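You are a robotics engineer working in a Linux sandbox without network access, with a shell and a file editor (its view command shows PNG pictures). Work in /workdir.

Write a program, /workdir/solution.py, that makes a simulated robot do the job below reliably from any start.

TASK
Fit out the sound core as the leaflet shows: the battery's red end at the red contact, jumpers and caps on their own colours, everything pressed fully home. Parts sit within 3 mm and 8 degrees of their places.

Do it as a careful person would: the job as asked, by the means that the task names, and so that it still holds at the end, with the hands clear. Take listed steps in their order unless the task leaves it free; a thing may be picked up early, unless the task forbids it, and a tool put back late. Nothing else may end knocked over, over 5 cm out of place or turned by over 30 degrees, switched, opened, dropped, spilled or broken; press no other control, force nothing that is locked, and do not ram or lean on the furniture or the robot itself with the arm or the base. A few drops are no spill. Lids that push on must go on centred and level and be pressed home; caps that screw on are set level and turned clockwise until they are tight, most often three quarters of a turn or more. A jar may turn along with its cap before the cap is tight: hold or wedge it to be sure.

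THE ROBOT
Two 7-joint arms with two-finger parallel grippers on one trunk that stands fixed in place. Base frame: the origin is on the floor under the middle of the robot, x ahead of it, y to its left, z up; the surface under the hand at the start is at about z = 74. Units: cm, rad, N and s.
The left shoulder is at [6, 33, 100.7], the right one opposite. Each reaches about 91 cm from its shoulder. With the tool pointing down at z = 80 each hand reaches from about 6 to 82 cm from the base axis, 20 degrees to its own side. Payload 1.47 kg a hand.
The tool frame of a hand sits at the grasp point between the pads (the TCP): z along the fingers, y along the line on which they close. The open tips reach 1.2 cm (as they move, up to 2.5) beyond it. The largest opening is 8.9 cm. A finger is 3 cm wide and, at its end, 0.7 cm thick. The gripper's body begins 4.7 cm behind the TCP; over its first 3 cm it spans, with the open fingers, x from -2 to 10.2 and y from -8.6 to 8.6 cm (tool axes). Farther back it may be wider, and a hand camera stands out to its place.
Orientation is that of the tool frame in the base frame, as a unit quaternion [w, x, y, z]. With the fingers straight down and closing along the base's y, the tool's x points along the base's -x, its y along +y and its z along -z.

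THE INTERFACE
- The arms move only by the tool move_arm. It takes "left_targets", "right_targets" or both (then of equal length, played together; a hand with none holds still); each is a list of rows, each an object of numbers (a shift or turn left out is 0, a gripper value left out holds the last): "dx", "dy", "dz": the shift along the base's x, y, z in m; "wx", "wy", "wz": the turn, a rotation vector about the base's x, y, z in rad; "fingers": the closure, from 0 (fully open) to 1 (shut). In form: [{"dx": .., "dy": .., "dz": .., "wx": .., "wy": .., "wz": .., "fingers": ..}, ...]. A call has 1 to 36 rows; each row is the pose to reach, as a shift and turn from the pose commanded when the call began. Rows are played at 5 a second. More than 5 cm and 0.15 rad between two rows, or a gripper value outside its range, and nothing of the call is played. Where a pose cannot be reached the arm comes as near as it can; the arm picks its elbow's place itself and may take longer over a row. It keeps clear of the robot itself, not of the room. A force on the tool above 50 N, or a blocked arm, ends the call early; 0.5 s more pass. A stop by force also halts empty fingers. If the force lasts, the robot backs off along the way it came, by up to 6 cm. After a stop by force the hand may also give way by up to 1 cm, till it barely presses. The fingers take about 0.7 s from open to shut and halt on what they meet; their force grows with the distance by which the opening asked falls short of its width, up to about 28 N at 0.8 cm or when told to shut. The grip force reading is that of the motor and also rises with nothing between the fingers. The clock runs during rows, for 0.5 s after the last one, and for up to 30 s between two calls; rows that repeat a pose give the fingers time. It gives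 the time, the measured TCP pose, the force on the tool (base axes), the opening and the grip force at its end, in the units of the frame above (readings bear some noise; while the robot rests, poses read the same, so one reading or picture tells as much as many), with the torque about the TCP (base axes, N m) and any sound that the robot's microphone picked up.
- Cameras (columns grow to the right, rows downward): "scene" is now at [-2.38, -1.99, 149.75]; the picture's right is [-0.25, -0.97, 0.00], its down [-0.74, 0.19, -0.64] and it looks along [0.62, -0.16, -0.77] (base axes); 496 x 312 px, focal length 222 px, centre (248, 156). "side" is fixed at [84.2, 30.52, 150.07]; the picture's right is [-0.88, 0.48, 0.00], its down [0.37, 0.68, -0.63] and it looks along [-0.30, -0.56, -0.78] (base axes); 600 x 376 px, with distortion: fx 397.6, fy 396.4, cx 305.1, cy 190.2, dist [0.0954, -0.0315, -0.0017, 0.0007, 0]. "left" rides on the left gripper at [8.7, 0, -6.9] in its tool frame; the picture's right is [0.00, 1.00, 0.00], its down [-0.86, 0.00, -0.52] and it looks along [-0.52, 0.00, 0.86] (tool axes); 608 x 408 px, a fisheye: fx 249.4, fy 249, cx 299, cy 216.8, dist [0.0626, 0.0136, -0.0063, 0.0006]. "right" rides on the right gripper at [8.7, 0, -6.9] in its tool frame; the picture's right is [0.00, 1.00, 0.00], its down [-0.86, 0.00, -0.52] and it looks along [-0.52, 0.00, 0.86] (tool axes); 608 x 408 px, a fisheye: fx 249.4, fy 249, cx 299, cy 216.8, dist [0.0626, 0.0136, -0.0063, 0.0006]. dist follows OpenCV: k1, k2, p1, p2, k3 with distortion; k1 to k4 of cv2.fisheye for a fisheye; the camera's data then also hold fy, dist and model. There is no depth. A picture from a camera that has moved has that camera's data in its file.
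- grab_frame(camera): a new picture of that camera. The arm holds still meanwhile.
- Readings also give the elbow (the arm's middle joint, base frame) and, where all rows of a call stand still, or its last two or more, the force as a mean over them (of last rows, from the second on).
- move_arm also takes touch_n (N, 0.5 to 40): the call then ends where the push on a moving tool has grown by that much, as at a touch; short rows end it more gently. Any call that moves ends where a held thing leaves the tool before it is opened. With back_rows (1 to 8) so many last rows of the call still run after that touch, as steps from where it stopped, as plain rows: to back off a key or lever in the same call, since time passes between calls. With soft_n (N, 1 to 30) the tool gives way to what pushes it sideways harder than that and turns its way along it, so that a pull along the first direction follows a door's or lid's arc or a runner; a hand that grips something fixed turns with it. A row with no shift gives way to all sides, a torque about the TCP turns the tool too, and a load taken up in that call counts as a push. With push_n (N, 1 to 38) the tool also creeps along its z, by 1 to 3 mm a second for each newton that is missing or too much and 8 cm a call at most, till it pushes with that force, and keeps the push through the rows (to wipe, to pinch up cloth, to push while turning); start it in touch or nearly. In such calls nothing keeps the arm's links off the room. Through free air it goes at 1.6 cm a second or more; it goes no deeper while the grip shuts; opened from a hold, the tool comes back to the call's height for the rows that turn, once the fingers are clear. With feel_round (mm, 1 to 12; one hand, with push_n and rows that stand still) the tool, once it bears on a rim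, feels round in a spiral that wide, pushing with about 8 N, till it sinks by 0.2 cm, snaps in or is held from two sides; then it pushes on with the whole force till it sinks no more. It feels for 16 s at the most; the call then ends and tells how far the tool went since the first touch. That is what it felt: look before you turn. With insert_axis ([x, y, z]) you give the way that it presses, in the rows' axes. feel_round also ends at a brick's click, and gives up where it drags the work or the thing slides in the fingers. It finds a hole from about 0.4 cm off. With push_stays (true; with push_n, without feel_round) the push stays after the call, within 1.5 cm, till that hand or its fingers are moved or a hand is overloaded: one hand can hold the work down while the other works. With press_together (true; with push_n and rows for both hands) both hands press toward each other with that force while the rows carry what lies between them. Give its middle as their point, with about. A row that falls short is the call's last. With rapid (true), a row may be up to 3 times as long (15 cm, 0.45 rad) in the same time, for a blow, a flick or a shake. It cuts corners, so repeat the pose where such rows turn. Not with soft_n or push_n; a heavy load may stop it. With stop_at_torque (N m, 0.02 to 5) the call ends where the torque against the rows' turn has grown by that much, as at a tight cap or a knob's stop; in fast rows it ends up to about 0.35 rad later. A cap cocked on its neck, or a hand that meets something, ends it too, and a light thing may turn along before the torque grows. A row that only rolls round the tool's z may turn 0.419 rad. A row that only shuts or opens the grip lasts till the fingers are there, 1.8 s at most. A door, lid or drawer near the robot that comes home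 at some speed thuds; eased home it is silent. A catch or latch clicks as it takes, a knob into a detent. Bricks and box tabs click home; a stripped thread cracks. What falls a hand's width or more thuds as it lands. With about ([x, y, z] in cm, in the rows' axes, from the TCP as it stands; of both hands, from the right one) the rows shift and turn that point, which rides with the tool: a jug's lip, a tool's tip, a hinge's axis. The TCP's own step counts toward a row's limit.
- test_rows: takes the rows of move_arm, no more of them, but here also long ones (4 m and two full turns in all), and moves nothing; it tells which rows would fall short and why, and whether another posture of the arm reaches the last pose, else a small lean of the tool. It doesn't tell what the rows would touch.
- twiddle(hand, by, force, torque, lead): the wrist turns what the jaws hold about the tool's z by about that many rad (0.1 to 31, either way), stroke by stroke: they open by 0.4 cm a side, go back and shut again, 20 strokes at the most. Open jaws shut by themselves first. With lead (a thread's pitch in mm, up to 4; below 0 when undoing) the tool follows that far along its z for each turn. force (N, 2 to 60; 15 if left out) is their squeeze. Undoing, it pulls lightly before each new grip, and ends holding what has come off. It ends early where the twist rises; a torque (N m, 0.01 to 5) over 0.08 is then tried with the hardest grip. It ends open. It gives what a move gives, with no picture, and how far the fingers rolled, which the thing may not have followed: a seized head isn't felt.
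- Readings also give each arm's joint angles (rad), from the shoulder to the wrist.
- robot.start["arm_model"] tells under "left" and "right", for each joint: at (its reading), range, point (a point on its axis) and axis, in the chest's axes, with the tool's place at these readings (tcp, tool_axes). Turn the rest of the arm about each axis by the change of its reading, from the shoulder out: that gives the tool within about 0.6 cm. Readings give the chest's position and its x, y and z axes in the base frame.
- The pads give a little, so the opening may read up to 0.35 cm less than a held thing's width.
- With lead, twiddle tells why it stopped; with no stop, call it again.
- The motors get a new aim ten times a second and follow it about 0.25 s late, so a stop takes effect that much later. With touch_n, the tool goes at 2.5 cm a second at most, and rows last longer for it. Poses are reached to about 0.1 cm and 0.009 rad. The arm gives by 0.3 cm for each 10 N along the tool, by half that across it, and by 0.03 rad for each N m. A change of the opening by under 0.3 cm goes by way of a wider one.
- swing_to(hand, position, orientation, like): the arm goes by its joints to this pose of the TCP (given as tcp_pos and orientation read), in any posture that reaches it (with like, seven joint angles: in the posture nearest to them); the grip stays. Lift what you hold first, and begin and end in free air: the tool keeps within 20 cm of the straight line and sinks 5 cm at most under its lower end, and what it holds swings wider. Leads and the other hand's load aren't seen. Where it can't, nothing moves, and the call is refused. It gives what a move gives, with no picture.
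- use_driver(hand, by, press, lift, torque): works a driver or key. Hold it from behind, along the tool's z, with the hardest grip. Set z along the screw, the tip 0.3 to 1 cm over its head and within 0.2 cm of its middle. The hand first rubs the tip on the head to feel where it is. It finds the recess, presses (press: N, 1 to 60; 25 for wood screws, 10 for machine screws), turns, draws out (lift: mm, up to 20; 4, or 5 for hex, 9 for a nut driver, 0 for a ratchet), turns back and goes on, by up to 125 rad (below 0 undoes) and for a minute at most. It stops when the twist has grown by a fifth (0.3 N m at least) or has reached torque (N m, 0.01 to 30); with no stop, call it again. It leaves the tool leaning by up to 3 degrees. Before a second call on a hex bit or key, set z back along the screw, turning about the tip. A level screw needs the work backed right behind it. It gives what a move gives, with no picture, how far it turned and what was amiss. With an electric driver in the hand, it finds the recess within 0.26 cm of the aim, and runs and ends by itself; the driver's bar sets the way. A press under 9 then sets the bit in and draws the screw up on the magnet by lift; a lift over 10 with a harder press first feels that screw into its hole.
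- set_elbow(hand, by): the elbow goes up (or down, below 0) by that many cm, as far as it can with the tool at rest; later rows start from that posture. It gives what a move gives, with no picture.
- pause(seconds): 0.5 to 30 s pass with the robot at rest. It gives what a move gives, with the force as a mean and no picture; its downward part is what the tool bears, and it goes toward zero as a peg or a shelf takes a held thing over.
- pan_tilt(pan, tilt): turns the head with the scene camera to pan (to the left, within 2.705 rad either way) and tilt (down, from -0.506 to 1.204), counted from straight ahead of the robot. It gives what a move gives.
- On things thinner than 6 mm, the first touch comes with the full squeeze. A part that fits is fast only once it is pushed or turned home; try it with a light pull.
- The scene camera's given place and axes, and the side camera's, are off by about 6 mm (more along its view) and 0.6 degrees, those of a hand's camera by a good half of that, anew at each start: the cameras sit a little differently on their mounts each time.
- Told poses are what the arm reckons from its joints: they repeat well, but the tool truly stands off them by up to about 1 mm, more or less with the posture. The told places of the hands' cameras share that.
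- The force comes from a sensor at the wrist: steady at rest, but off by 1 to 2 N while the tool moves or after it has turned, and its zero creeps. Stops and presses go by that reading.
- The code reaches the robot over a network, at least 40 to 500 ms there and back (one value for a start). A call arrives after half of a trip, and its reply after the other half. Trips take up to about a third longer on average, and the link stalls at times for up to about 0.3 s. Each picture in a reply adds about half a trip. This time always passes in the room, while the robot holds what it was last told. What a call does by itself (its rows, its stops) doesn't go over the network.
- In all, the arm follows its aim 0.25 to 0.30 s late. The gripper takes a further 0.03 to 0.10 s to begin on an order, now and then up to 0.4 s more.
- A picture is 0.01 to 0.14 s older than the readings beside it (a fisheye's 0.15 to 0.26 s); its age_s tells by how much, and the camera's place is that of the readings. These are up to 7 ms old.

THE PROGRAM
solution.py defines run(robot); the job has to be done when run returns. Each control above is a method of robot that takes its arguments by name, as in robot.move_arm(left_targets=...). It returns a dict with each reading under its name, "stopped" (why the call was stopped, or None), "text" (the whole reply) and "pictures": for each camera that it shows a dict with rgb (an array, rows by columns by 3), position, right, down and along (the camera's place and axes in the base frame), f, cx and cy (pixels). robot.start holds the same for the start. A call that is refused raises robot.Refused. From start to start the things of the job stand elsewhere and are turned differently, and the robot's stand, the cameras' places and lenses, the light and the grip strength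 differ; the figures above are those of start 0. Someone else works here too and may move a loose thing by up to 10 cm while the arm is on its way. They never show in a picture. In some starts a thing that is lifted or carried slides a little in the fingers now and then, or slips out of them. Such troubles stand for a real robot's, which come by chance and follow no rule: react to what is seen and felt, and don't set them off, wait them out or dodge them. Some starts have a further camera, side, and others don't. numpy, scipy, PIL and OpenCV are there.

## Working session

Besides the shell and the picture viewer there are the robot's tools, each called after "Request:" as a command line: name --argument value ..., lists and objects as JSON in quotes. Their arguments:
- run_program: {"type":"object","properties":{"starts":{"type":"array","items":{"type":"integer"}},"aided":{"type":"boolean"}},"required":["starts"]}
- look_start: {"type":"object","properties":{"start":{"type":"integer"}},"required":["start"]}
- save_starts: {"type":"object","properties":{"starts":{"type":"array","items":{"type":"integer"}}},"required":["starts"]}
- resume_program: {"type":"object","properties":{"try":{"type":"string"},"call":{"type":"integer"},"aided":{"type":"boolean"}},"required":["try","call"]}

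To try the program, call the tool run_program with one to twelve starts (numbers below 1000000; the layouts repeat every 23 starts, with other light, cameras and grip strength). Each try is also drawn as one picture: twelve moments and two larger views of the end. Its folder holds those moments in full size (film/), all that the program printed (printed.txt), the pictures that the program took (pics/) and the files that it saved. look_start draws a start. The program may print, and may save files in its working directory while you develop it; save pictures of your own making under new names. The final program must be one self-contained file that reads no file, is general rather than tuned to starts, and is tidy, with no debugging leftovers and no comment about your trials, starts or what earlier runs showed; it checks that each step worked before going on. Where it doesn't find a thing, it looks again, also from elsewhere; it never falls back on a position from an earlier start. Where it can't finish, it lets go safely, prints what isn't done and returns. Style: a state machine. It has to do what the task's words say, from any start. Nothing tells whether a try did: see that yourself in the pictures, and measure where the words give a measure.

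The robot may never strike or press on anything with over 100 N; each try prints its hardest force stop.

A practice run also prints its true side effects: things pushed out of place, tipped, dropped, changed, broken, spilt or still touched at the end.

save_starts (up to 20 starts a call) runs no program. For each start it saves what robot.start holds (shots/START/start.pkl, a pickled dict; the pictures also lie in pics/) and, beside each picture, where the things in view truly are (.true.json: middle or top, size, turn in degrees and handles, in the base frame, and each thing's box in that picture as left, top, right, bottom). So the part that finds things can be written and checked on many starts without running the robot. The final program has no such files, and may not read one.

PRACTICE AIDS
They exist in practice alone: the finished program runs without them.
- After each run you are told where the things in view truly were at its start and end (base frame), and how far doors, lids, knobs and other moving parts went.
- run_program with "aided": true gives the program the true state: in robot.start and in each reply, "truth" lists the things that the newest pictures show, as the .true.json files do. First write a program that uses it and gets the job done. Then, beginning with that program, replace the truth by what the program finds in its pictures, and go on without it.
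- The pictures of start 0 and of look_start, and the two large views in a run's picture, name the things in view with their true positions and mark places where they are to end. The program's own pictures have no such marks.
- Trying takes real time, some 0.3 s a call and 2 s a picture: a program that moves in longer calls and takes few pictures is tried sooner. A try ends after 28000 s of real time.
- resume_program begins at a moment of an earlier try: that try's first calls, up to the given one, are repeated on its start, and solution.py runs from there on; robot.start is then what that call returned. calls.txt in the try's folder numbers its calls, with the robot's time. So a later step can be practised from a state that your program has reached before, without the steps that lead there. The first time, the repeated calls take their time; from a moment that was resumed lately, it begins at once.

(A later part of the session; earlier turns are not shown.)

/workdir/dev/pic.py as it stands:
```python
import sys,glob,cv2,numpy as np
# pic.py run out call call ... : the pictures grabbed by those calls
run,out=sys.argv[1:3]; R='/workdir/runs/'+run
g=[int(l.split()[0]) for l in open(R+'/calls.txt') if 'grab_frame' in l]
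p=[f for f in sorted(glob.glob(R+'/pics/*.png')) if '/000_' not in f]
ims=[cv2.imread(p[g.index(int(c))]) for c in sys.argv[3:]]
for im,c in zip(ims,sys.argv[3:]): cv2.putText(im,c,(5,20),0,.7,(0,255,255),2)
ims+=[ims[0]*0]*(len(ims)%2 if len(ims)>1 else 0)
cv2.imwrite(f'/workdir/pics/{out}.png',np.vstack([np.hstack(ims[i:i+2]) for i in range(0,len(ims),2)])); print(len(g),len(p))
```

```bash
cd /workdir; cat src/80_job.py
```

```text
# ---------------------------------------------------------------- the job

class Job(Bench):
    """The state machine: each state is a method that does one thing, checks it and returns the next state."""

    def __init__(self, robot):
        super().__init__(robot)
        self.robot, self.tries = robot, collections.Counter()
        self.part, self.move = None, None  # the part in hand or next, and the move that is planned for it
        self.gripped, self.held = None, None  # its pose in the tool's frame: as it was gripped, and as last seen
        self.home = None  # the tool pose at which it is in its seat
        self.were_open = 0  # how many latches were open before this step

    def run(self):
        state = self.find
        while state:
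            try:
                state = state()
            except (Mishap, self.robot.Refused) as mishap:
                print(f'Mishap: {mishap}.')
                if state == self.finish:
                    break
                state = self.recover if self.again('mishap', 40) else self.finish
        self.report()

    def report(self):
        for part in self.parts:
            if not part.fitted:
                print(f'Not done: the {part.name} is not fitted.')
        if self.open_latches() > 0:
            print('Not done: a part has not snapped home.')

    def again(self, what, most, part=None):
        """Counts one more try at something; tells whether that is still within the most that are allowed."""
        tries = (part or self).tries
        tries[what] += 1
        return tries[what] <= most

    # States that find things

    def find(self):
        """Finds the board in the first pictures, or else by turning the head."""
        views = [View(self.robot.start['pictures'][name]) for name in ('scene', *HANDS)]
        for pan in (0, 0.6, -0.6, None):
            board, share = find_board(views, TABLE)
            if share > 0.3:
                self.set_board(board)
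                return self.survey
            if pan is not None:
                self.robot.pan_tilt(pan=pan, tilt=0.85)
                views.append(View(self.robot.grab_frame(camera='scene')['pictures']['scene']))
        print('The board is nowhere to be seen.')
        return None

    def survey(self):
        """Looks over the whole table, calibrates the hand cameras on the board and the spine, and finds the parts."""
        for arm in self.arms:
            if not arm.swing(PARKED[arm.hand]):
                self.travel(arm, PARKED[arm.hand])
        wide = self.tour(INNER_STOPS, 21)
        for arm, side in zip(self.arms[::-1], (-1, 1)):
            at = apply(self.board, [np.clip(apply(inv(self.board), [60, 10 * side, 0])[0], -8, 8), 0, 1])
            for yaw in (-110, -35, 35, 110):
                self.look(at + 13.5 * Z + 7 * turn(Z, yaw)[:3, 0], at, [arm], [yaw - 15, yaw, yaw + 15])
        board, agreement = calibrate(self.views, self.arms, self.board)
        if agreement < 0.3:
            self.set_board(find_board(wide, TABLE)[0])
            return self.survey if self.again('survey', 2) else self.finish
        self.set_board(board)
        self.locate(wide, self.views[len(wide):])
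        return self.choose

    def choose(self):
        """Takes up the first step of the leaflet that is not done."""
        self.part = part = next((part for part in self.parts if not part.fitted), None)
        self.move, self.were_open = None, max(self.open_latches(), 0)
        if part is None:
            return self.review
        return self.search if part.pose is None else self.plan if part.quality > SURE else self.inspect

    def search(self):
        """Looks for a part whose place is not known: by turns round where it was last seen and all over the table."""
        part, count = self.part, self.part.tries['search']
        if not self.again('search', 8, part):
            return self.finish
        if count % 4 == 3:
            self.forget()
        alone = sum(other.pose is None for other in self.parts) == 1
        if count % 2 == 0 and alone and part.last_seen is not None:
            self.locate(self.look_round(part.last_seen, 14 if count else 20, np.array([90, 180, 270]) + 8 * count))
        else:
            self.locate(self.tour(INNER_STOPS + OUTER_STOPS, 21 - count / 2))
        return self.choose

    def inspect(self):
        """Looks at the part from close by, to learn just how it lies."""
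        part = self.part
        angles = np.array([105, 255] if not over_spine(self.board, part.middle) else [70, 140, 210, 280])
        views = self.look_round(part.middle, 13.5, angles + 40 * (part.tries['pick'] % 2))
        if views:
            part.quality, T = self.matcher(part, part.middle, 0.9, views).lying()
        if not views or part.quality < part.least:
            part.ruled_out.append(part.middle)
            part.lose()
            return self.choose
        part.pose = T
        return self.check if self.in_pocket(part, T) else self.plan

    # States that move a part

    def plan(self):
        """Chooses the arm and the grip, and whether the part is set down on the way or a neighbour is moved first."""
        wanted = self.part
        if not self.again('plan', 14, wanted):
            return self.finish
        others = sorted(self.loose(wanted), key=lambda other: np.linalg.norm(other.middle - wanted.middle))
        for part in [wanted] + [other for other in others if np.linalg.norm(other.middle - wanted.middle) < 9]:
            relief, seat = Relief(self.board, self.things(part)), self.seat(part) if part is wanted else None
            for drops in ([0], [0, 0.5, 1]):
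                self.move = plan_move(part.kind, part.pose, seat, relief, self.arms, drops, part.missed)
                if self.move:
                    self.part = part
                    return self.pick
        if self.again('stuck', 1, wanted):
            self.forget()
            return self.choose
        return self.nudge

    def nudge(self):
        """Pushes a part that cannot be gripped where it lies gently aside."""
        part = self.part
        sweep = plan_sweep(part.kind.shape, part.pose, Relief(self.board, self.things(part)), self.arms)
        if sweep is None:
            self.forget()
            return self.choose
        arm, start, end = sweep
        self.travel(arm, start, 0)
        if arm.follow([start], 0.5, rest=1, touch_n=3):
            arm.follow([end], 0.4, touch_n=3)
        part.lose()
        return self.choose

    def pick(self):
        """Makes sure from above that the part still lies there, and grips it."""
        part, (arm, width, take, _, _) = self.part, self.move
        grip = inv(part.pose) @ take
        back = pose(at=(part.kind.shape.radius + 0.6) * unit(Z - take[2, 1] * take[:3, 1]))
        part.tries['pick'] += 1
        self.travel(arm, back @ take, width + PLAY)
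        search = self.matcher(part, part.middle, 0.6, [arm.picture()])
        _, quality, T = search.refine(part.pose, spread((0.2, 0.2, 0.01), (0.1, 0.1, 1)))
        if quality < part.quality * 0.7 ** (1 + part.tries['doubt']):
            part.tries['doubt'] += 1
            return self.inspect
        part.pose, take = T, T @ grip
        arm.follow([back @ take, take], 0.5, rest=1, touch_n=5)
        off = (arm.pose - take)[:3, 3]
        if np.linalg.norm(off) > 0.25 or not (arm.grip(0) and self.has_part()):
            raise Mishap(f'the fingers did not get hold of the {part.name}')
        self.gripped = self.held = shift(*-off @ take[:3, :3] * [1, 0, 1]) @ inv(grip)
        self.load = apply(self.held, part.kind.shape.corners)
        part.tries['search'], part.tries['doubt'], part.ruled_out = 0, 0, []
        return self.carry

    def carry(self):
        """Takes the part to just over its seat, or over the spot where it is to be set down."""
        self.travel(self.arm, self.move.put)
        return self.align if self.move.seats else self.set_down

    def put_back(self):
        """Takes the part back to where it lay, to be gripped anew."""
        self.move = self.move._replace(put=self.part.pose @ inv(self.gripped), seats=False)
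        return self.carry

    def set_down(self):
        """Lowers the part till it touches, and lets go."""
        put = self.move.put
        if self.arm.follow([shift(z=1.5) @ put, shift(z=0.4) @ put], 0.5, rest=0, touch_n=4):
            self.arm.follow([shift(z=-0.3) @ put], 0.12, rest=1, touch_n=2.5)
        self.let_go()
        self.part.quality = 0
        return self.choose

    def align(self):
        """Holds the part just over its seat and learns from a picture how the two truly stand to each other."""
        arm, part = self.arm, self.part
        above = shift(z=part.depth + 0.5) @ self.seated_tool()
        if not arm.follow([shift(z=1.5) @ above, above], 0.5, touch_n=4):
            raise Mishap(f'the {part.name} did not get to its seat')
        view = arm.picture()
        if abs(self.see_hold(view)) > 0.14 and self.again('slide', 3, part):
            raise Mishap(f'the {part.name} has slid in the fingers')
        self.see_spine(view, self.seat(part)[:3, 3], [(part.kind.shape, view.tool @ self.held)])
        self.home = self.seated_tool()
        return self.insert

    def insert(self):
        """Lowers the part into its seat and presses, a little harder each time, till it snaps or is down."""
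        arm, part, heard = self.arm, self.part, len(self.arm.sounds)
        arm.follow([shift(z=part.depth + 0.25) @ self.home], 0.3, rest=0, touch_n=4)
        arm.follow([shift(z=-0.1) @ self.home], 0.1, rest=1, touch_n=3)
        for force, options in ((5, {}), (8, {'feel_round': 3})):
            if self.has_part() and self.on_rim():
                arm.push(force, **options)
        for force in (5, 7, 9, 11, 13, 16) if part.snaps else (7, 12):
            home = 'snap' in arm.sounds[heard:] if part.snaps else force > 7 and self.height() < 0.15
            if self.has_part() and not home and not self.on_rim():
                arm.push(force)
        part.snapped = 'snap' in arm.sounds[heard:]
        if not self.has_part():
            raise Mishap(f'the {part.name} has slipped out of the fingers')
        if part.snapped or -0.25 < self.height() < 0.35:
            self.let_go()
            return self.check
        once_more = self.height() > 0 and part.tries['insert'] % 2 == 0
        arm.follow([shift(z=part.depth + 2) @ self.home], 0.3)
        part.tries['insert'] += 1
        if not once_more:
            raise Mishap(f'the {part.name} did not go in')
        return self.align

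    # States that make sure

    def check(self):
        """Looks whether the part sits in its seat; has it pressed home or taken up again if it does not."""
        part = self.part
        self.travel(self.arm, self.arm.pose)
        views = [self.arm.picture()]
        quality, height = self.see_seated(part, views)
        part.snapped = part.snapped or part.snaps and self.open_latches() < 0
        if not part.snapped and (part.snaps or quality < FOUND or height > 0.15):
            views = self.look_round(self.seat(part)[:3, 3], 14, (120, 240)) or views
            quality, height = self.see_seated(part, views)
            otherwise, T = self.matcher(part, part.middle, 0.9, views).lying()
            if otherwise > max(quality + 0.05, FOUND) and not self.in_pocket(part, T):
                part.quality, part.pose = otherwise, T
                return self.plan
            if quality < 0.2:
                part.lose()
                return self.choose
            if (part.snaps or height > 0.15) and self.again('tamp', 2, part):
                return self.tamp
            if part.snaps or height > 0.25:
                part.tries['tamp'] = 0
                return self.plan
        self.mark_fitted(part, True)
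        return self.relatch if self.open_latches() > self.were_open else self.choose

    def tamp(self):
        """Presses on a part that is in its seat but not home; has it looked for if the fingers do not meet it."""
        part = self.part
        missing, part.snapped = self.press_on(part, (7, 11, 14, 18))
        if part.snapped or not missing:
            return self.check
        part.ruled_out.append(part.middle)
        part.lose()
        return self.choose

    def relatch(self):
        """Presses home again what has popped out: the part under the one just fitted, that one, or a neighbour."""
        last = self.part
        self.close_latches(lambda part: (part.name != HOSTS.get(last.name), np.abs(part.seat - last.seat).sum()),
                           (4,), self.were_open)
        return self.choose

    def review(self):
        """With every step done, presses on each part while a latch is open, and looks at those that have none."""
        for forces in ((4,), (4, 8, 12), (4, 7)) if self.again('review', 1) else ():
            self.close_latches(lambda part: (part.snapped, part.name not in HOSTS.values()), forces)
        for part in self.parts:
            if part.name in PLAIN and part.name != 'crystal' and self.again('review', 1, part):
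                self.mark_fitted(part, False)
                self.part = part
                self.look_round(self.seat(part)[:3, 3], 14, [180])
                return self.check
        return self.finish

    def recover(self):
        """After a mishap, has a part that is still held put back, and has one that is not looked for or looked at."""
        part = self.part
        if part is None:
            return self.review if self.parts[0].fitted else self.survey
        if self.move:
            part.missed.append(self.move.take)
        if self.held is not None:
            self.arm.grip(0)
            if self.has_part():
                return self.put_back
            self.let_go()
            if np.linalg.norm((part.pose - self.seat(part))[:2, 3]) < 3:
                return self.check
            part.lose()
        elif self.move and self.move.arm is self.arm and self.arm.opening < self.move.width:
            self.arm.grip(self.move.width + PLAY)
        if len(part.missed) == 2 and self.again('forget', 1, part):
            self.forget()
        part.quality = 0
        return self.choose

    def finish(self):
        """Sets down whatever is still held, and takes the hands clear."""
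        if self.held is not None:
            height = apply(self.arm.pose, self.load)[:, 2].min() - TABLE
            self.arm.follow([shift(z=-height) @ self.arm.pose], 0.5, touch_n=4)
            self.let_go()
        self.park()

    # What the states share

    def has_part(self):
        return -0.5 < self.arm.opening - self.move.width < 0.15

    def height(self):
        """How far the held part still is over its seat."""
        return (self.arm.pose - self.home)[2, 3]

    def on_rim(self):
        return self.height() > min(self.part.depth - 0.15, 0.85)

    def in_pocket(self, part, T):
        """Whether a part at that pose has entered its seat."""
        kind, seat = part.kind, self.seat(part)
        off = apply(T, kind.shape.middle) - apply(seat, kind.shape.middle)
        askew = angle_between(seat @ kind.spins[:, None] @ kind.turns, T).min()
        return np.linalg.norm(off[:2]) < 0.25 and off[2] < part.depth and askew < 12

    def seated_tool(self):
        """The tool pose that has the held part in its seat."""
        return self.part.kind.nearest(self.arm.pose @ self.held, self.seat(self.part)) @ inv(self.held)

    def let_go(self):
        self.part.pose, self.held, self.load = self.arm.pose @ self.held, None, np.empty((0, 3))
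        self.arm.grip(self.move.width + PLAY)

    def see_hold(self, view):
        """Learns from a picture how the part lies between the fingers; gives how far it has slid across the view."""
        kind, T = self.part.kind, view.tool @ self.gripped
        middle, closer = apply(T, kind.shape.middle), view.tool[:3, 1]
        ray = unit(middle - view.eye)
        across = np.cross(closer, ray)
        axes = np.kron(np.eye(2), np.array([across, closer, ray]).T)
        stiffness = axes @ spread((0.1, 0.1, 0.002), (0.3, 0.1, 0.3)) @ axes.T
        search, found = self.matcher(self.part, middle, 1.2, [view]), []
        for start in np.arange(-6, 7) * 0.15:
            _, quality, S = search.refine(shift(*start * across) @ T, stiffness)
            slide = (apply(S, kind.shape.middle) - middle) @ across
            found.append((quality - (0.1 if kind.faint else 0.04) * (abs(slide) > 0.14), slide, S))
        _, slide, S = max(found, key=lambda item: item[0])
        self.held = inv(view.tool) @ S
        return slide

    def see_seated(self, part, views):
        """How well the pictures show the part in its seat, and how far it stands up out of it."""
        kind = part.kind
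        self.see_spine(views[0], self.seat(part)[:3, 3], [(kind.shape, self.seat(part))])
        seat = kind.nearest(part.pose, self.seat(part))
        search = self.matcher(part, apply(seat, kind.shape.middle), 1.5, views)
        start = search.best(seat @ kind.spins, np.arange(0, part.depth + 0.3, 0.07)[:, None] * Z, 1)[0]
        _, part.quality, part.pose = search.refine(start, spread((0.01, 0.01, 0.2), 1))
        return part.quality, (part.pose - seat)[2, 3]

    def close_latches(self, order, forces, allowed=0):
        """Presses on the fitted parts that snap, in that order, for as long as too many latches are open."""
        for part in sorted((part for part in self.parts if part.fitted and part.snaps), key=order):
            if self.open_latches() > allowed:
                self.press_on(part, forces)

    def press_on(self, part, forces):
        """Presses on a part in its seat with each force in turn; tells whether it was missing and whether it snapped.

        The shut finger tips press on its top. A part that carries others is gripped by its sides instead.
        """
        gripped, (_, half_width, top) = part.name in HOSTS.values(), part.kind.shape.high
        opening, tips, yaws = (2 * half_width + PLAY, part.depth + 0.42, [0, 180]) if gripped else (0, top, [90, -90])
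        tools = self.seat(part) @ shift(z=tips + tip_height(opening)) @ turn(Z, yaws) @ DOWN
        ways = [(cost, arm, tool) for arm in self.arms for cost, tool in zip(arm.effort(shift(z=3) @ tools), tools)]
        cost, arm, tool = min(ways, key=lambda way: way[0])
        heard, missing = len(arm.sounds), False
        if np.isfinite(cost):
            self.travel(arm, tool, opening)
            self.home = tool
            arm.follow([shift(z=top - tips + 1) @ tool, shift(z=-0.1) @ tool], 0.2, rest=1, touch_n=3)
            if self.height() < 0.7:
                arm.grip(0)
                arm.push(forces[0])
                missing = arm.opening < half_width if gripped else self.height() < -0.27
                for force in forces[1:]:
                    if not missing and 'snap' not in arm.sounds[heard:]:
                        arm.push(force)
                arm.grip(opening)
            self.travel(arm, arm.pose)
        return missing, 'snap' in arm.sounds[heard:]


def run(robot):
    Job(robot).run()
```

```bash
cd /workdir/runs; cat ../dev/lg.sh; cat 029_start25/printed.txt | head -20; grep -n "out of reach" -B14 -A6 029_start25/log.txt | cut -c1-220 | head -90
```

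```text
#!/bin/bash
sed -e 's/  */ /g; s/\[ /[/g; s/ \]/]/g; s/move_ //; s/np.float64//g' -e "s/'//g; s/, soft_n: 2//; s/ real=[0-9]*//; s/\([^0-9]\)0\./\1./g; s/ (left hand)//; s/ (right hand)//; s/heard: //g; s/{push_n: \([0-9]*\)}/P\1/; s/{touch_n: \([0-9]*\)}/T\1/; s/{} /G /; s/-\.\([] ]\)/.\1/g" "$@"
Mishap: the left hand did not get to its goal (out of reach).
Mishap: the left hand did not get to its goal (out of reach).
Mishap: the fingers did not get hold of the orange cap.
95-   #120 move_ {'touch_n': 4} F [ 0.3  0.  -0.2] o 2.39  
96-   #121 hold q0.49 slide 0.10 [ 0.07 -0.    0.07]
97-   spine a0.73 [-0.15 -0.01  0.01] [-0.1  0.  -0.1]
98-insert [sound card] #121 t=248 real=565
99-   #122 move_ {'touch_n': 4} F [-0.2  0.1 -0.1] o 2.39 rel [-0.    0.02  0.81] 0.4d 
100-   #123 move_ {'touch_n': 3} F [ 0.4  0.  -0.6] o 2.39 rel [-0.03  0.01  0.13] 0.1d TOUCH heard: snap
101-   #124 move_ {} F [ 0.5 -0.1  0. ] o 2.92 rel [-0.06  0.01  0.21] 0.1d 
102-check [sound card] #124 t=253 real=577
103-   spine a0.74 [-0.13  0.01  0.  ] [-0.1  0.  -0.1]
104-   #127 seated q0.49 h0.07
105-plan [switch block] #127 t=256 real=582
106-    left 2.2 14/21y-49 > 30/0y-90 True
107-pick [switch block] #127 t=256 real=582
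108-   REFUSED swing_to it found no way there; nothing moved
109:   SHORT [-4.33  2.74  1.13] [3.7 9.5 2.9] [ 0.06  1.23  0.29  0.34  0.14  1.78 -0.6 ] ['left hand out of reach, approached as far as the arm can: row 2 (row 2: the arm is stretched; short by 2.1 cm and 0.07 rad)']
110:   MISHAP the left hand did not get to its goal (out of reach)
111-recover [switch block] #131 t=267 real=593
112-inspect [switch block] #131 t=267 real=593
113-   #133 swing {'hand': 'left'} F [ 0.4 -0.6 -1.3] o 8.88 q [ 0.06  1.23  0.29  0.33  0.14  1.79 -0.6 ] > [0.16 1.15 0.03 0.5  0.31 1.67 0.13] 
114-   q [0.6] [-16.12  12.92   0.83] -14/-21y-60
115-plan [switch block] #139 t=282 real=614
116-    left 2.2 -14/-21y131 > -30/-0y90 True
117-pick [switch block] #139 t=282 real=615
118:   SHORT [-0.16  0.05 -2.35] [-0.2 -0.2 -0.1] [ 0.19  1.25 -0.1   0.39  0.46  1.65  1.96] ['left hand out of reach, approached as far as the arm can: row 4 (row 4: the arm is stretched; short by 2.4 cm and 0.0 rad)']
119:   MISHAP the left hand did not get to its goal (out of reach)
120-recover [switch block] #143 t=292 real=625
121-search [switch block] #143 t=292 real=625
122-   #145 swing {'hand': 'left'} F [ 0.3 -0.2  0.2] o 8.88 q [0.15 1.28 0.06 0.29 0.31 1.7  2.02] > [0.22 1.12 0.   0.57 0.33 1.59 2.01] 
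123-   #194 swing {'hand': 'right'} F [-0.1 -0.5  0.3] o 8.88 q [-0.61 -0.5   0.83  2.69  0.05  0.9   1.68] > [ 0.29 -0.33  0.03  2.68 -0.41  0.99  2.15] 
124-   q [0.59, 0.63, 0.67, 0.72, 0.68, 0.69, 0.79, 0.78, 0.53, 0.57] missing []
125-plan [switch block] #198 t=366 real=759
```

```bash
cd /workdir/runs; grep -n "did not go in" -B26 -A16 029_start57/log.txt | cut -c1-200
```

```text
190-   #223 move_ {'touch_n': 2.5} F [ 0.1 -0.6  0.1] o 1.61  TOUCH
191-   #224 move_ {} F [ 0.  -0.4 -0.1] o 2.21  
192-inspect [white jumper] #224 t=558 real=1009
193-   q [0.62] [-10.    -8.57   0.66] -90/-0y-40
194-plan [white jumper] #233 t=580 real=1039
195-    right 1.6 60/-0y-61 > -30/-0y-90 True
196-pick [white jumper] #233 t=580 real=1039
197-   #237 move_ {'touch_n': 5} F [-0.1  0.1  0.1] o 2.16  
198-   #238 move_ {} F [-0.4  0.3  0.5] o 1.61  
199-   hover q0.63 [0.01 0.05 0.  ] [-0. -0.  0.]
200-carry [white jumper] #238 t=596 real=1059
201-align [white jumper] #240 t=602 real=1070
202-   #241 move_ {'touch_n': 4} F [0.1 0.2 0.4] o 1.61  
203-   #242 hold q0.19 slide 0.05 [ 0.04 -0.    0.03]
204-   spine a0.61 [ 0.11  0.07 -0.02] [-0.   0.1 -0.3]
205-insert [white jumper] #242 t=605 real=1077
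206-   #243 move_ {'touch_n': 4} F [-0.2 -0.1  0. ] o 1.61 rel [-0.05  0.02  0.87] 0.4d 
207-   #244 move_ {'touch_n': 3} F [0.  0.3 0.5] o 1.61 rel [-0.02  0.07  0.71] 0.4d TOUCH
208-   #245 move_ {'push_n': 5, 'soft_n': 2} F [-0.7  0.1  4.3] o 1.61 rel [-0.04  0.09  0.66] 0.6d 
209-   #246 move_ {'push_n': 8, 'feel_round': 3} F [-1.6 -1.4 -0.6] o 1.61 rel [ 0.35  0.22 -0.17] 2.9d STOP stopped in row 6 (right hand): it sank and bears again, or is held from two sides; the comm
210-   #247 move_ {'push_n': 5, 'soft_n': 2} F [-2.1 -1.2  5.3] o 1.61 rel [ 0.36  0.2  -0.28] 3.1d 
211-   #248 move_ {'push_n': 7, 'soft_n': 2} F [-0.7  0.2  5.7] o 1.61 rel [ 0.39  0.19 -0.3 ] 3.2d 
212-   #249 move_ {'push_n': 9, 'soft_n': 2} F [-2.1 -0.6  9.4] o 1.61 rel [ 0.39  0.2  -0.32] 3.3d 
213-   #250 move_ {'push_n': 11, 'soft_n': 2} F [-1.6 -0.2 10.3] o 1.61 rel [ 0.39  0.19 -0.32] 3.3d 
214-   #251 move_ {'push_n': 13, 'soft_n': 2} F [-0.5 -0.2 11.1] o 1.61 rel [ 0.4   0.16 -0.33] 3.2d 
215-   #252 move_ {'push_n': 16, 'soft_n': 2} F [-0.6  0.  14.8] o 1.61 rel [ 0.4   0.16 -0.37] 3.4d 
216:   MISHAP the white jumper did not go in
217-recover [white jumper] #254 t=642 real=1160
218-   #255 move_ {} F [-0.1  0.1 -0.7] o 1.61  
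219-put_back [white jumper] #255 t=643 real=1162
220-carry [white jumper] #255 t=643 real=1162
221-set_down [white jumper] #257 t=649 real=1170
222-   #258 move_ {'touch_n': 4} F [ 0.  -0.2  0.1] o 1.61  
223-   #259 move_ {'touch_n': 2.5} F [ 0.5  0.  -0.2] o 1.61  TOUCH
224-   #260 move_ {} F [ 0.2  0.1 -0.2] o 2.21  
225-inspect [white jumper] #260 t=655 real=1178
226-   q [0.62] [-10.71  -8.94   0.59] -90/0y-109
227-plan [white jumper] #267 t=671 real=1199
228-    right 1.6 60/0y-62 > -30/0y-90 True
229-pick [white jumper] #267 t=671 real=1207
230-   #270 move_ {'touch_n': 5} F [ 0.  -0.9  0.6] o 2.16  
231-   #271 move_ {} F [ 0.  -0.4  0.3] o 1.61  
232-   hover q0.65 [-0.01  0.01  0.  ] [-0.  -0.   0.2]
```

```bash
cd /workdir/runs; sed -n 125,150p 029_start25/log.txt | cut -c1-200; echo; sed -n 170,192p 029_start57/log.txt | cut -c1-200; sed -n 232,250p 029_start57/log.txt | cut -c1-200; python ../dev/pic.py 029_start57 a 242 | tail -1
```

```text
plan [switch block] #198 t=366 real=759
    left 2.2 14/20y-49 > 30/0y-90 True
pick [switch block] #198 t=366 real=760
   #202 move_ {'touch_n': 5} F [0.1 0.  0.2] o 2.76  
   #203 move_ {} F [0.3 0.1 0.1] o 2.23  
   hover q0.56 [-0.01 -0.02 -0.  ] [-0. -0. -0.]
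carry [switch block] #203 t=402 real=799
align [switch block] #205 t=407 real=809
   #206 move_ {'touch_n': 4} F [-0.1  0.   0. ] o 2.23  
   #207 hold q0.37 slide 0.02 [0.02 0.05 0.01]
   spine a0.72 [0.13 0.01 0.02] [ 0. -0. -0.]
insert [switch block] #207 t=410 real=817
   #208 move_ {'touch_n': 4} F [ 0.   0.1 -0.3] o 2.23 rel [0.01 0.06 0.83] 0.3d 
   #209 move_ {'touch_n': 3} F [-0.2  0.2  2. ] o 2.23 rel [ 0.04 -0.07 -0.03] 0.3d 
   #210 move_ {'push_n': 5, 'soft_n': 2} F [-1.6  1.   5.3] o 2.23 rel [ 0.05  0.03 -0.11] 0.3d  heard: snap
   #211 move_ {} F [-0.2  0.1  0.2] o 2.81 rel [ 0.05  0.02 -0.1 ] 0.3d 
check [switch block] #211 t=418 real=835
   spine a0.74 [0.15 0.05 0.05] [-0. -0. -0.]
   #214 seated q0.43 h-0.15
plan [red jumper] #214 t=421 real=840
    left 1.2 -0/0y25 > 0/0y-0 True
pick [red jumper] #214 t=421 real=840
   #218 move_ {'touch_n': 5} F [0.4 0.1 0. ] o 1.79  
   #219 move_ {} F [ 0.4 -0.1  0.3] o 1.2  
   hover q0.70 [ 0.03 -0.02 -0.  ] [-0.   0.   0.4]
carry [red jumper] #219 t=431 real=854

   #205 move_ {'touch_n': 4} F [-0.2  0.  -0.2] o 1.2  
   #206 hold q0.44 slide 0.03 [ 0.02 -0.06  0.02]
   spine a0.68 [0.07 0.   0.06] [ 0.1  0.  -0.2]
insert [red jumper] #206 t=512 real=932
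   #207 move_ {'touch_n': 4} F [ 0.7 -0.1  0.2] o 1.2 rel [-0.07  0.01  0.88] 0.4d 
   #208 move_ {'touch_n': 3} F [0.1 0.8 0.9] o 1.2 rel [-0.03  0.    0.12] 0.4d TOUCH
   #209 move_ {'push_n': 5, 'soft_n': 2} F [-1.8  2.3  5.1] o 1.2 rel [-0.06  0.    0.01] 0.4d  heard: snap
   #210 move_ {} F [ 0.1 -0.2  0.3] o 1.79 rel [-0.07 -0.01  0.01] 0.4d 
check [red jumper] #210 t=522 real=949
   spine a0.67 [0.07 0.05 0.  ] [ 0.  -0.  -0.3]
   #213 seated q0.38 h0.06
plan [white jumper] #213 t=525 real=955
    left 1.6 -15/0y116 > -15/0y-60 False
pick [white jumper] #213 t=525 real=961
   #217 move_ {'touch_n': 5} F [-0.5 -0.1 -0.1] o 2.21  
   #218 move_ {} F [-0.6 -0.2  0. ] o 1.61  
   hover q0.64 [-0.01 -0.03 -0.  ] [-0.  -0.  -0.3]
carry [white jumper] #218 t=543 real=982
set_down [white jumper] #221 t=552 real=997
   #222 move_ {'touch_n': 4} F [-0.5  0.   0.2] o 1.61  
   #223 move_ {'touch_n': 2.5} F [ 0.1 -0.6  0.1] o 1.61  TOUCH
   #224 move_ {} F [ 0.  -0.4 -0.1] o 2.21  
inspect [white jumper] #224 t=558 real=1009
   hover q0.65 [-0.01  0.01  0.  ] [-0.  -0.   0.2]
carry [white jumper] #271 t=688 real=1224
align [white jumper] #273 t=694 real=1233
   #274 move_ {'touch_n': 4} F [ 0.5  0.2 -0.3] o 1.61  
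   #275 hold q0.24 slide -0.11 [-0.08 -0.02 -0.08]
   spine a0.64 [-0.02  0.    0.01] [ 0.   0.1 -0. ]
insert [white jumper] #275 t=696 real=1240
   #276 move_ {'touch_n': 4} F [-0.1 -0.5  0.6] o 1.61 rel [0.01 0.   0.88] 0.3d 
   #277 move_ {'touch_n': 3} F [ 1.   0.7 -1.3] o 1.61 rel [0.07 0.   0.21] 0.4d TOUCH heard: snap
   #278 move_ {} F [-0.1  0.  -0.3] o 2.21 rel [0.02 0.03 0.24] 0.5d 
check [white jumper] #278 t=703 real=1250
   spine a0.64 [0.02 0.   0.03] [ 0.1  0.2 -0.1]
   #281 seated q0.28 h0.08
inspect [cutoff pin] #281 t=706 real=1256
   q [0.34] [29.86 15.4  -0.06] 0/0y1
plan [cutoff pin] #287 t=722 real=1277
    right 1.4 15/0y31 > 15/-0y-90 True
pick [cutoff pin] #287 t=722 real=1278
   #291 move_ {'touch_n': 5} F [-0.3 -0.4  0.5] o 1.96  
92 92
```

```bash
cd /workdir/runs; cat ../dev/pic.py; ls 029_start57/ | grep ov | tr '\n' ' ' | cut -c1-600; python ../dev/pic.py 029_start57 a 242 275; ls -la 029_start57/pics/a.png ../pics/a.png 2>/dev/null
```

```text
import sys,glob,cv2,numpy as np
# pic.py run out call call ... : the pictures grabbed by those calls
run,out=sys.argv[1:3]; R='/workdir/runs/'+run
g=[int(l.split()[0]) for l in open(R+'/calls.txt') if 'grab_frame' in l]
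p=[f for f in sorted(glob.glob(R+'/pics/*.png')) if '/000_' not in f]
ims=[cv2.imread(p[g.index(int(c))]) for c in sys.argv[3:]]
for im,c in zip(ims,sys.argv[3:]): cv2.putText(im,c,(5,20),0,.7,(0,255,255),2)
ims+=[ims[0]*0]*(len(ims)%2 if len(ims)>1 else 0)
cv2.imwrite(f'/workdir/pics/{out}.png',np.vstack([np.hstack(ims[i:i+2]) for i in range(0,len(ims),2)])); print(len(g),len(p))
ov0055_seat.jpg ov0063_check.jpg ov0073_seat.jpg ov0085_check.jpg ov0104_insp.jpg ov0123_insp.jpg ov0132_seat.jpg ov0138_check.jpg ov0146_seat.jpg ov0152_check.jpg ov0168_insp.jpg ov0177_seat.jpg ov0183_check.jpg ov0191_seat.jpg ov0197_check.jpg ov0206_seat.jpg ov0213_check.jpg ov0233_insp.jpg ov0242_seat.jpg ov0267_insp.jpg ov0275_seat.jpg ov0281_check.jpg ov0287_insp.jpg ov0297_seat.jpg ov0306_check.jpg ov0315_seat.jpg ov0326_check.jpg ov0334_seat.jpg ov0345_check.jpg ov0354_seat.jpg ov0361_check.jpg ov0370_seat.jpg ov0377_check.jpg ov0385_seat.jpg ov0392_check.jpg ov0409_insp.jpg ov0420_sea
92 92
-rw-r--r-- 1 agent agent 673339 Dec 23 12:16 ../pics/a.png
```

```bash
cd /workdir; python - <<'E'
import cv2,numpy as np
a=cv2.imread('pics/a.png'); h,w=a.shape[:2]
c=[cv2.resize(a[140:300,x+210:x+390],None,fx=3.5,fy=3.5,interpolation=cv2.INTER_CUBIC) for x in (0,608)]
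cv2.imwrite('pics/b.png',np.hstack(c))
E
```

```text
(no output)
```

View /workdir/pics/b.png

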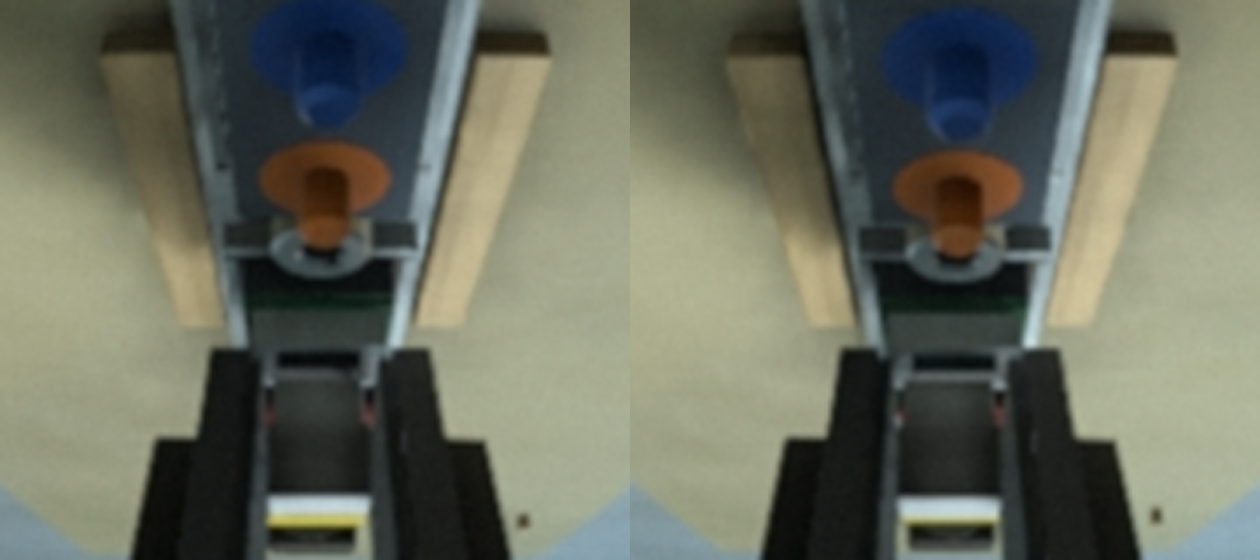

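```bash
cd /workdir/runs; for r in 029_start61 029_start40; do echo == $r; grep -n "\[cage\]" $r/log.txt | head -1; awk '/\[cage\]/{f=1} f' $r/log.txt | bash ../dev/lg.sh | cut -c1-150 | head -44; done; cat ../src/25_models.py | sed -n 1,97p | grep -n -i -A7 "cage\|crystal"
```

```text
== 029_start61
350:plan [cage] #362 t=801 real=1460
plan [cage] #362 t=801
 right 2.8 15/-0y-0 > 15/0y120 False
pick [cage] #362 t=801
 #365 T5 F [.1 -.1 .1] o 3.4 
 #366 G F [-.1 .3 .4] o 2.76 
 hover q.50 [-.02 .07 .] [. . .]
carry [cage] #366 t=828
set_down [cage] #369 t=836
 #370 T4 F [.6 . -.7] o 2.76 
 #371 {touch_n: 2.5} F [-.2 -.1 .1] o 2.76 TOUCH
 #372 G F [-.4 -.3 .2] o 3.36 
inspect [cage] #372 t=843
 q [.51] [-5.59 -18.05 .29] -0/-90y29
plan [cage] #379 t=857
 right 2.8 60/0y-61 > -30/-0y120 True
pick [cage] #379 t=857
 #383 T5 F [.2 .2 .5] o 3.36 
 #384 G F [.7 .4 1.4] o 2.76 
 hover q.50 [.05 -.03 .] [. . .4]
carry [cage] #384 t=887
align [cage] #387 t=897
 #388 T4 F [.3 . -.2] o 2.76 
 #389 hold q.35 slide -.00 [. -.03 .]
 spine a.55 [.06 .1 .11] [. .2 .1]
insert [cage] #389 t=900
 #390 T4 F [-.3 -.1 -.3] o 2.76 rel [-.03 -.04 .95] .2d 
 #391 T3 F [.2 . .2] o 2.76 rel [-.03 -.03 .64] .2d TOUCH
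 #392 P5 F [-1.4 -.7 4.8] o 2.76 rel [-.09 -.01 .6] .5d 
 #393 {push_n: 8, feel_round: 3} F [.6 . .2] o 2.76 rel [.1 -.07 -.11] .6d STOP stopped in row 6: it sank and bears again, or is held from two sides; 
 #394 G F [.1 -.3 -.3] o 3.36 rel [.1 -.07 -.11] .6d 
check [cage] #394 t=912
 spine a.54 [.03 -.02 .09] [. .4 -.2]
 #397 seated q.49 h-.02
review [] #397 t=915
check [speaker] #399 t=919
 spine a.54 [.01 .03 .01] [.1 -.1 -.2]
 #401 seated q.56 h-.08
review [] #401 t=921
 #403 swing {hand: right} F [-.3 . -.4] o 8.83 q [.03 .98 .91 1.16 -.75 1.32 -1.23] > [.47 .73 . 1.28 . 1.13 -1.63] 
check [light module] #405 t=928
 spine a.56 [-.03 -.01 .05] [.1 -.1 -.2]
 #407 seated q.65 h.07
review [] #407 t=930
check [lens] #409 t=933
== 029_start40
343:plan [cage] #363 t=781 real=1395
plan [cage] #363 t=781
 right 2.8 -14/-13y-177 > -15/0y-60 False
pick [cage] #363 t=781
 #366 T5 F [. -.1 -.1] o 3.4 
 #367 G F [. -.5 -.2] o 2.79 
 hover q.63 [.04 -.02 .] [. . -.5]
carry [cage] #367 t=807
set_down [cage] #371 t=818
 #372 T4 F [. . -.1] o 2.79 
 #373 {touch_n: 2.5} F [.2 .1 .1] o 2.79 TOUCH
 #374 G F [. . -.1] o 3.4 
inspect [cage] #374 t=823
 q [.52] [-15.38 -8.85 1.42] 0/-90y30
plan [cage] #382 t=841
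 right 2.8 60/-0y-60 > -30/-0y60 True
pick [cage] #382 t=841
 #386 T5 F [. -.2 .2] o 3.36 
 #387 G F [-.3 -.3 .3] o 2.75 
 hover q.55 [.01 -.02 .] [. . 1.]
carry [cage] #387 t=869
 #390 swing {hand: right} F [-2.5 2.1 -1.4] o 2.75 q [.04 .9 .84 1.15 -.97 1.91 .28] > [.39 .73 . 1.19 -.38 1.65 -.44] 
align [cage] #391 t=878
 #392 T4 F [.1 -.1 .] o 2.75 
 #393 hold q.38 slide .05 [.04 -.01 .03]
 spine a.60 [.01 .12 .09] [-.1 .3 .]
insert [cage] #393 t=881
 #394 T4 F [. .2 -.3] o 2.75 rel [-.01 .03 .91] .3d 
 #395 T3 F [-.2 .2 .1] o 2.75 rel [.05 .02 .65] .2d TOUCH
 #396 P5 F [-.1 .4 -.2] o 2.75 rel [.06 -.02 .17] .1d 
 #397 P5 F [-1.5 -.2 3.9] o 2.75 rel [.01 -.02 -.04] .3d snap
 #398 G F [.1 . .2] o 3.44 rel [.02 -.04 -.03] .2d 
check [cage] #398 t=891
 spine a.61 [. .12 .08] [. .4 .]
 #401 seated q.54 h-.03
review [] #401 t=893
check [speaker] #403 t=897
 spine a.59 [-.06 .05 .08] [. .3 .1]
 #405 seated q.58 h-.10
review [] #405 t=899
check [light module] #407 t=902
 spine a.64 [.03 .09 .04] [. . .]
 #409 seated q.69 h.04
review [] #409 t=904
check [lens] #411 t=907
26:    """The bare spine: its plate, the pockets, the battery's cradle and the sockets of the pin and the crystal."""
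27-    solids = [box(30.15, 3.6, 0, FLOOR, 'grey', rounding=0.2)]
28-    for length, width, x, high in ((1.2, 2.6, -13.77, 1.49), (4.8, 2.4, -2.59, 1.09), (4.0, 2.2, 4.6, 1.19),
29-                                   (2.0, 2.4, 11.9, 1.49), (1.1, 2.6, 14.14, 1.49)):
30-        solids.append(pocket(length + 0.04, width + 0.04, FLOOR, high, 0.33, 0.13, 'grey', x))
31-    cradle = [post(1.86, 0, 3.28, 0.31, 2.28, 0.15, paint, yaw) for paint, yaw in (('red', -90), ('black', 90))]
32-    cradle += [post(length, side * x, 0.92, 0.43, 1.69, 0.13, 'grey', yaw)
33-               for length, x in ((0.86, 2.87), (0.3, 1.21)) for side in (1, -1) for yaw in (0, 180)]
--
71:        'crystal': [lathe([(0, 0), (0.7, 0), (0.7, 1.8), (0, 2.58)], 'purple', sides=6).moved(turn(Z, 30))],
72-        'light module': [box(2.0, 2.39, 0, 2.39, 'copper', rounding=0.08)]
73-        + faces((0.54, 0.52, 0), ['copper', 'lamp'], 2.04, 2.39),
74-        'lens': [box(1.1, 2.58, 0, 2.58, 'teal', rounding=0.17)]
75-        + faces((1.1, 1.08, 0), ['teal', 'glass'], 1.16, 2.58),
76:        'cage': [lathe([(1.04, 0.68), (1.04, 0.1), (1.14, 0), (1.4, 0), (1.4, 0.68), (1.04, 0.68)], 'brass'),
77-                 lathe([(0, 2.76), (1.4, 2.76), (1.4, 3.68), (1.2, 3.88), (0, 3.88)], 'brass')]
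78-        + [box(0.25, 0.4, 0.68, 2.76, 'brass', (1.235, 0)).moved(turn(Z, yaw)) for yaw in range(0, 360, 60)],
79-    }
80-
81-
82-def finger_shape(side):
83-    """The end of one finger: its pad faces -y and its tip lies at z = 0."""
```

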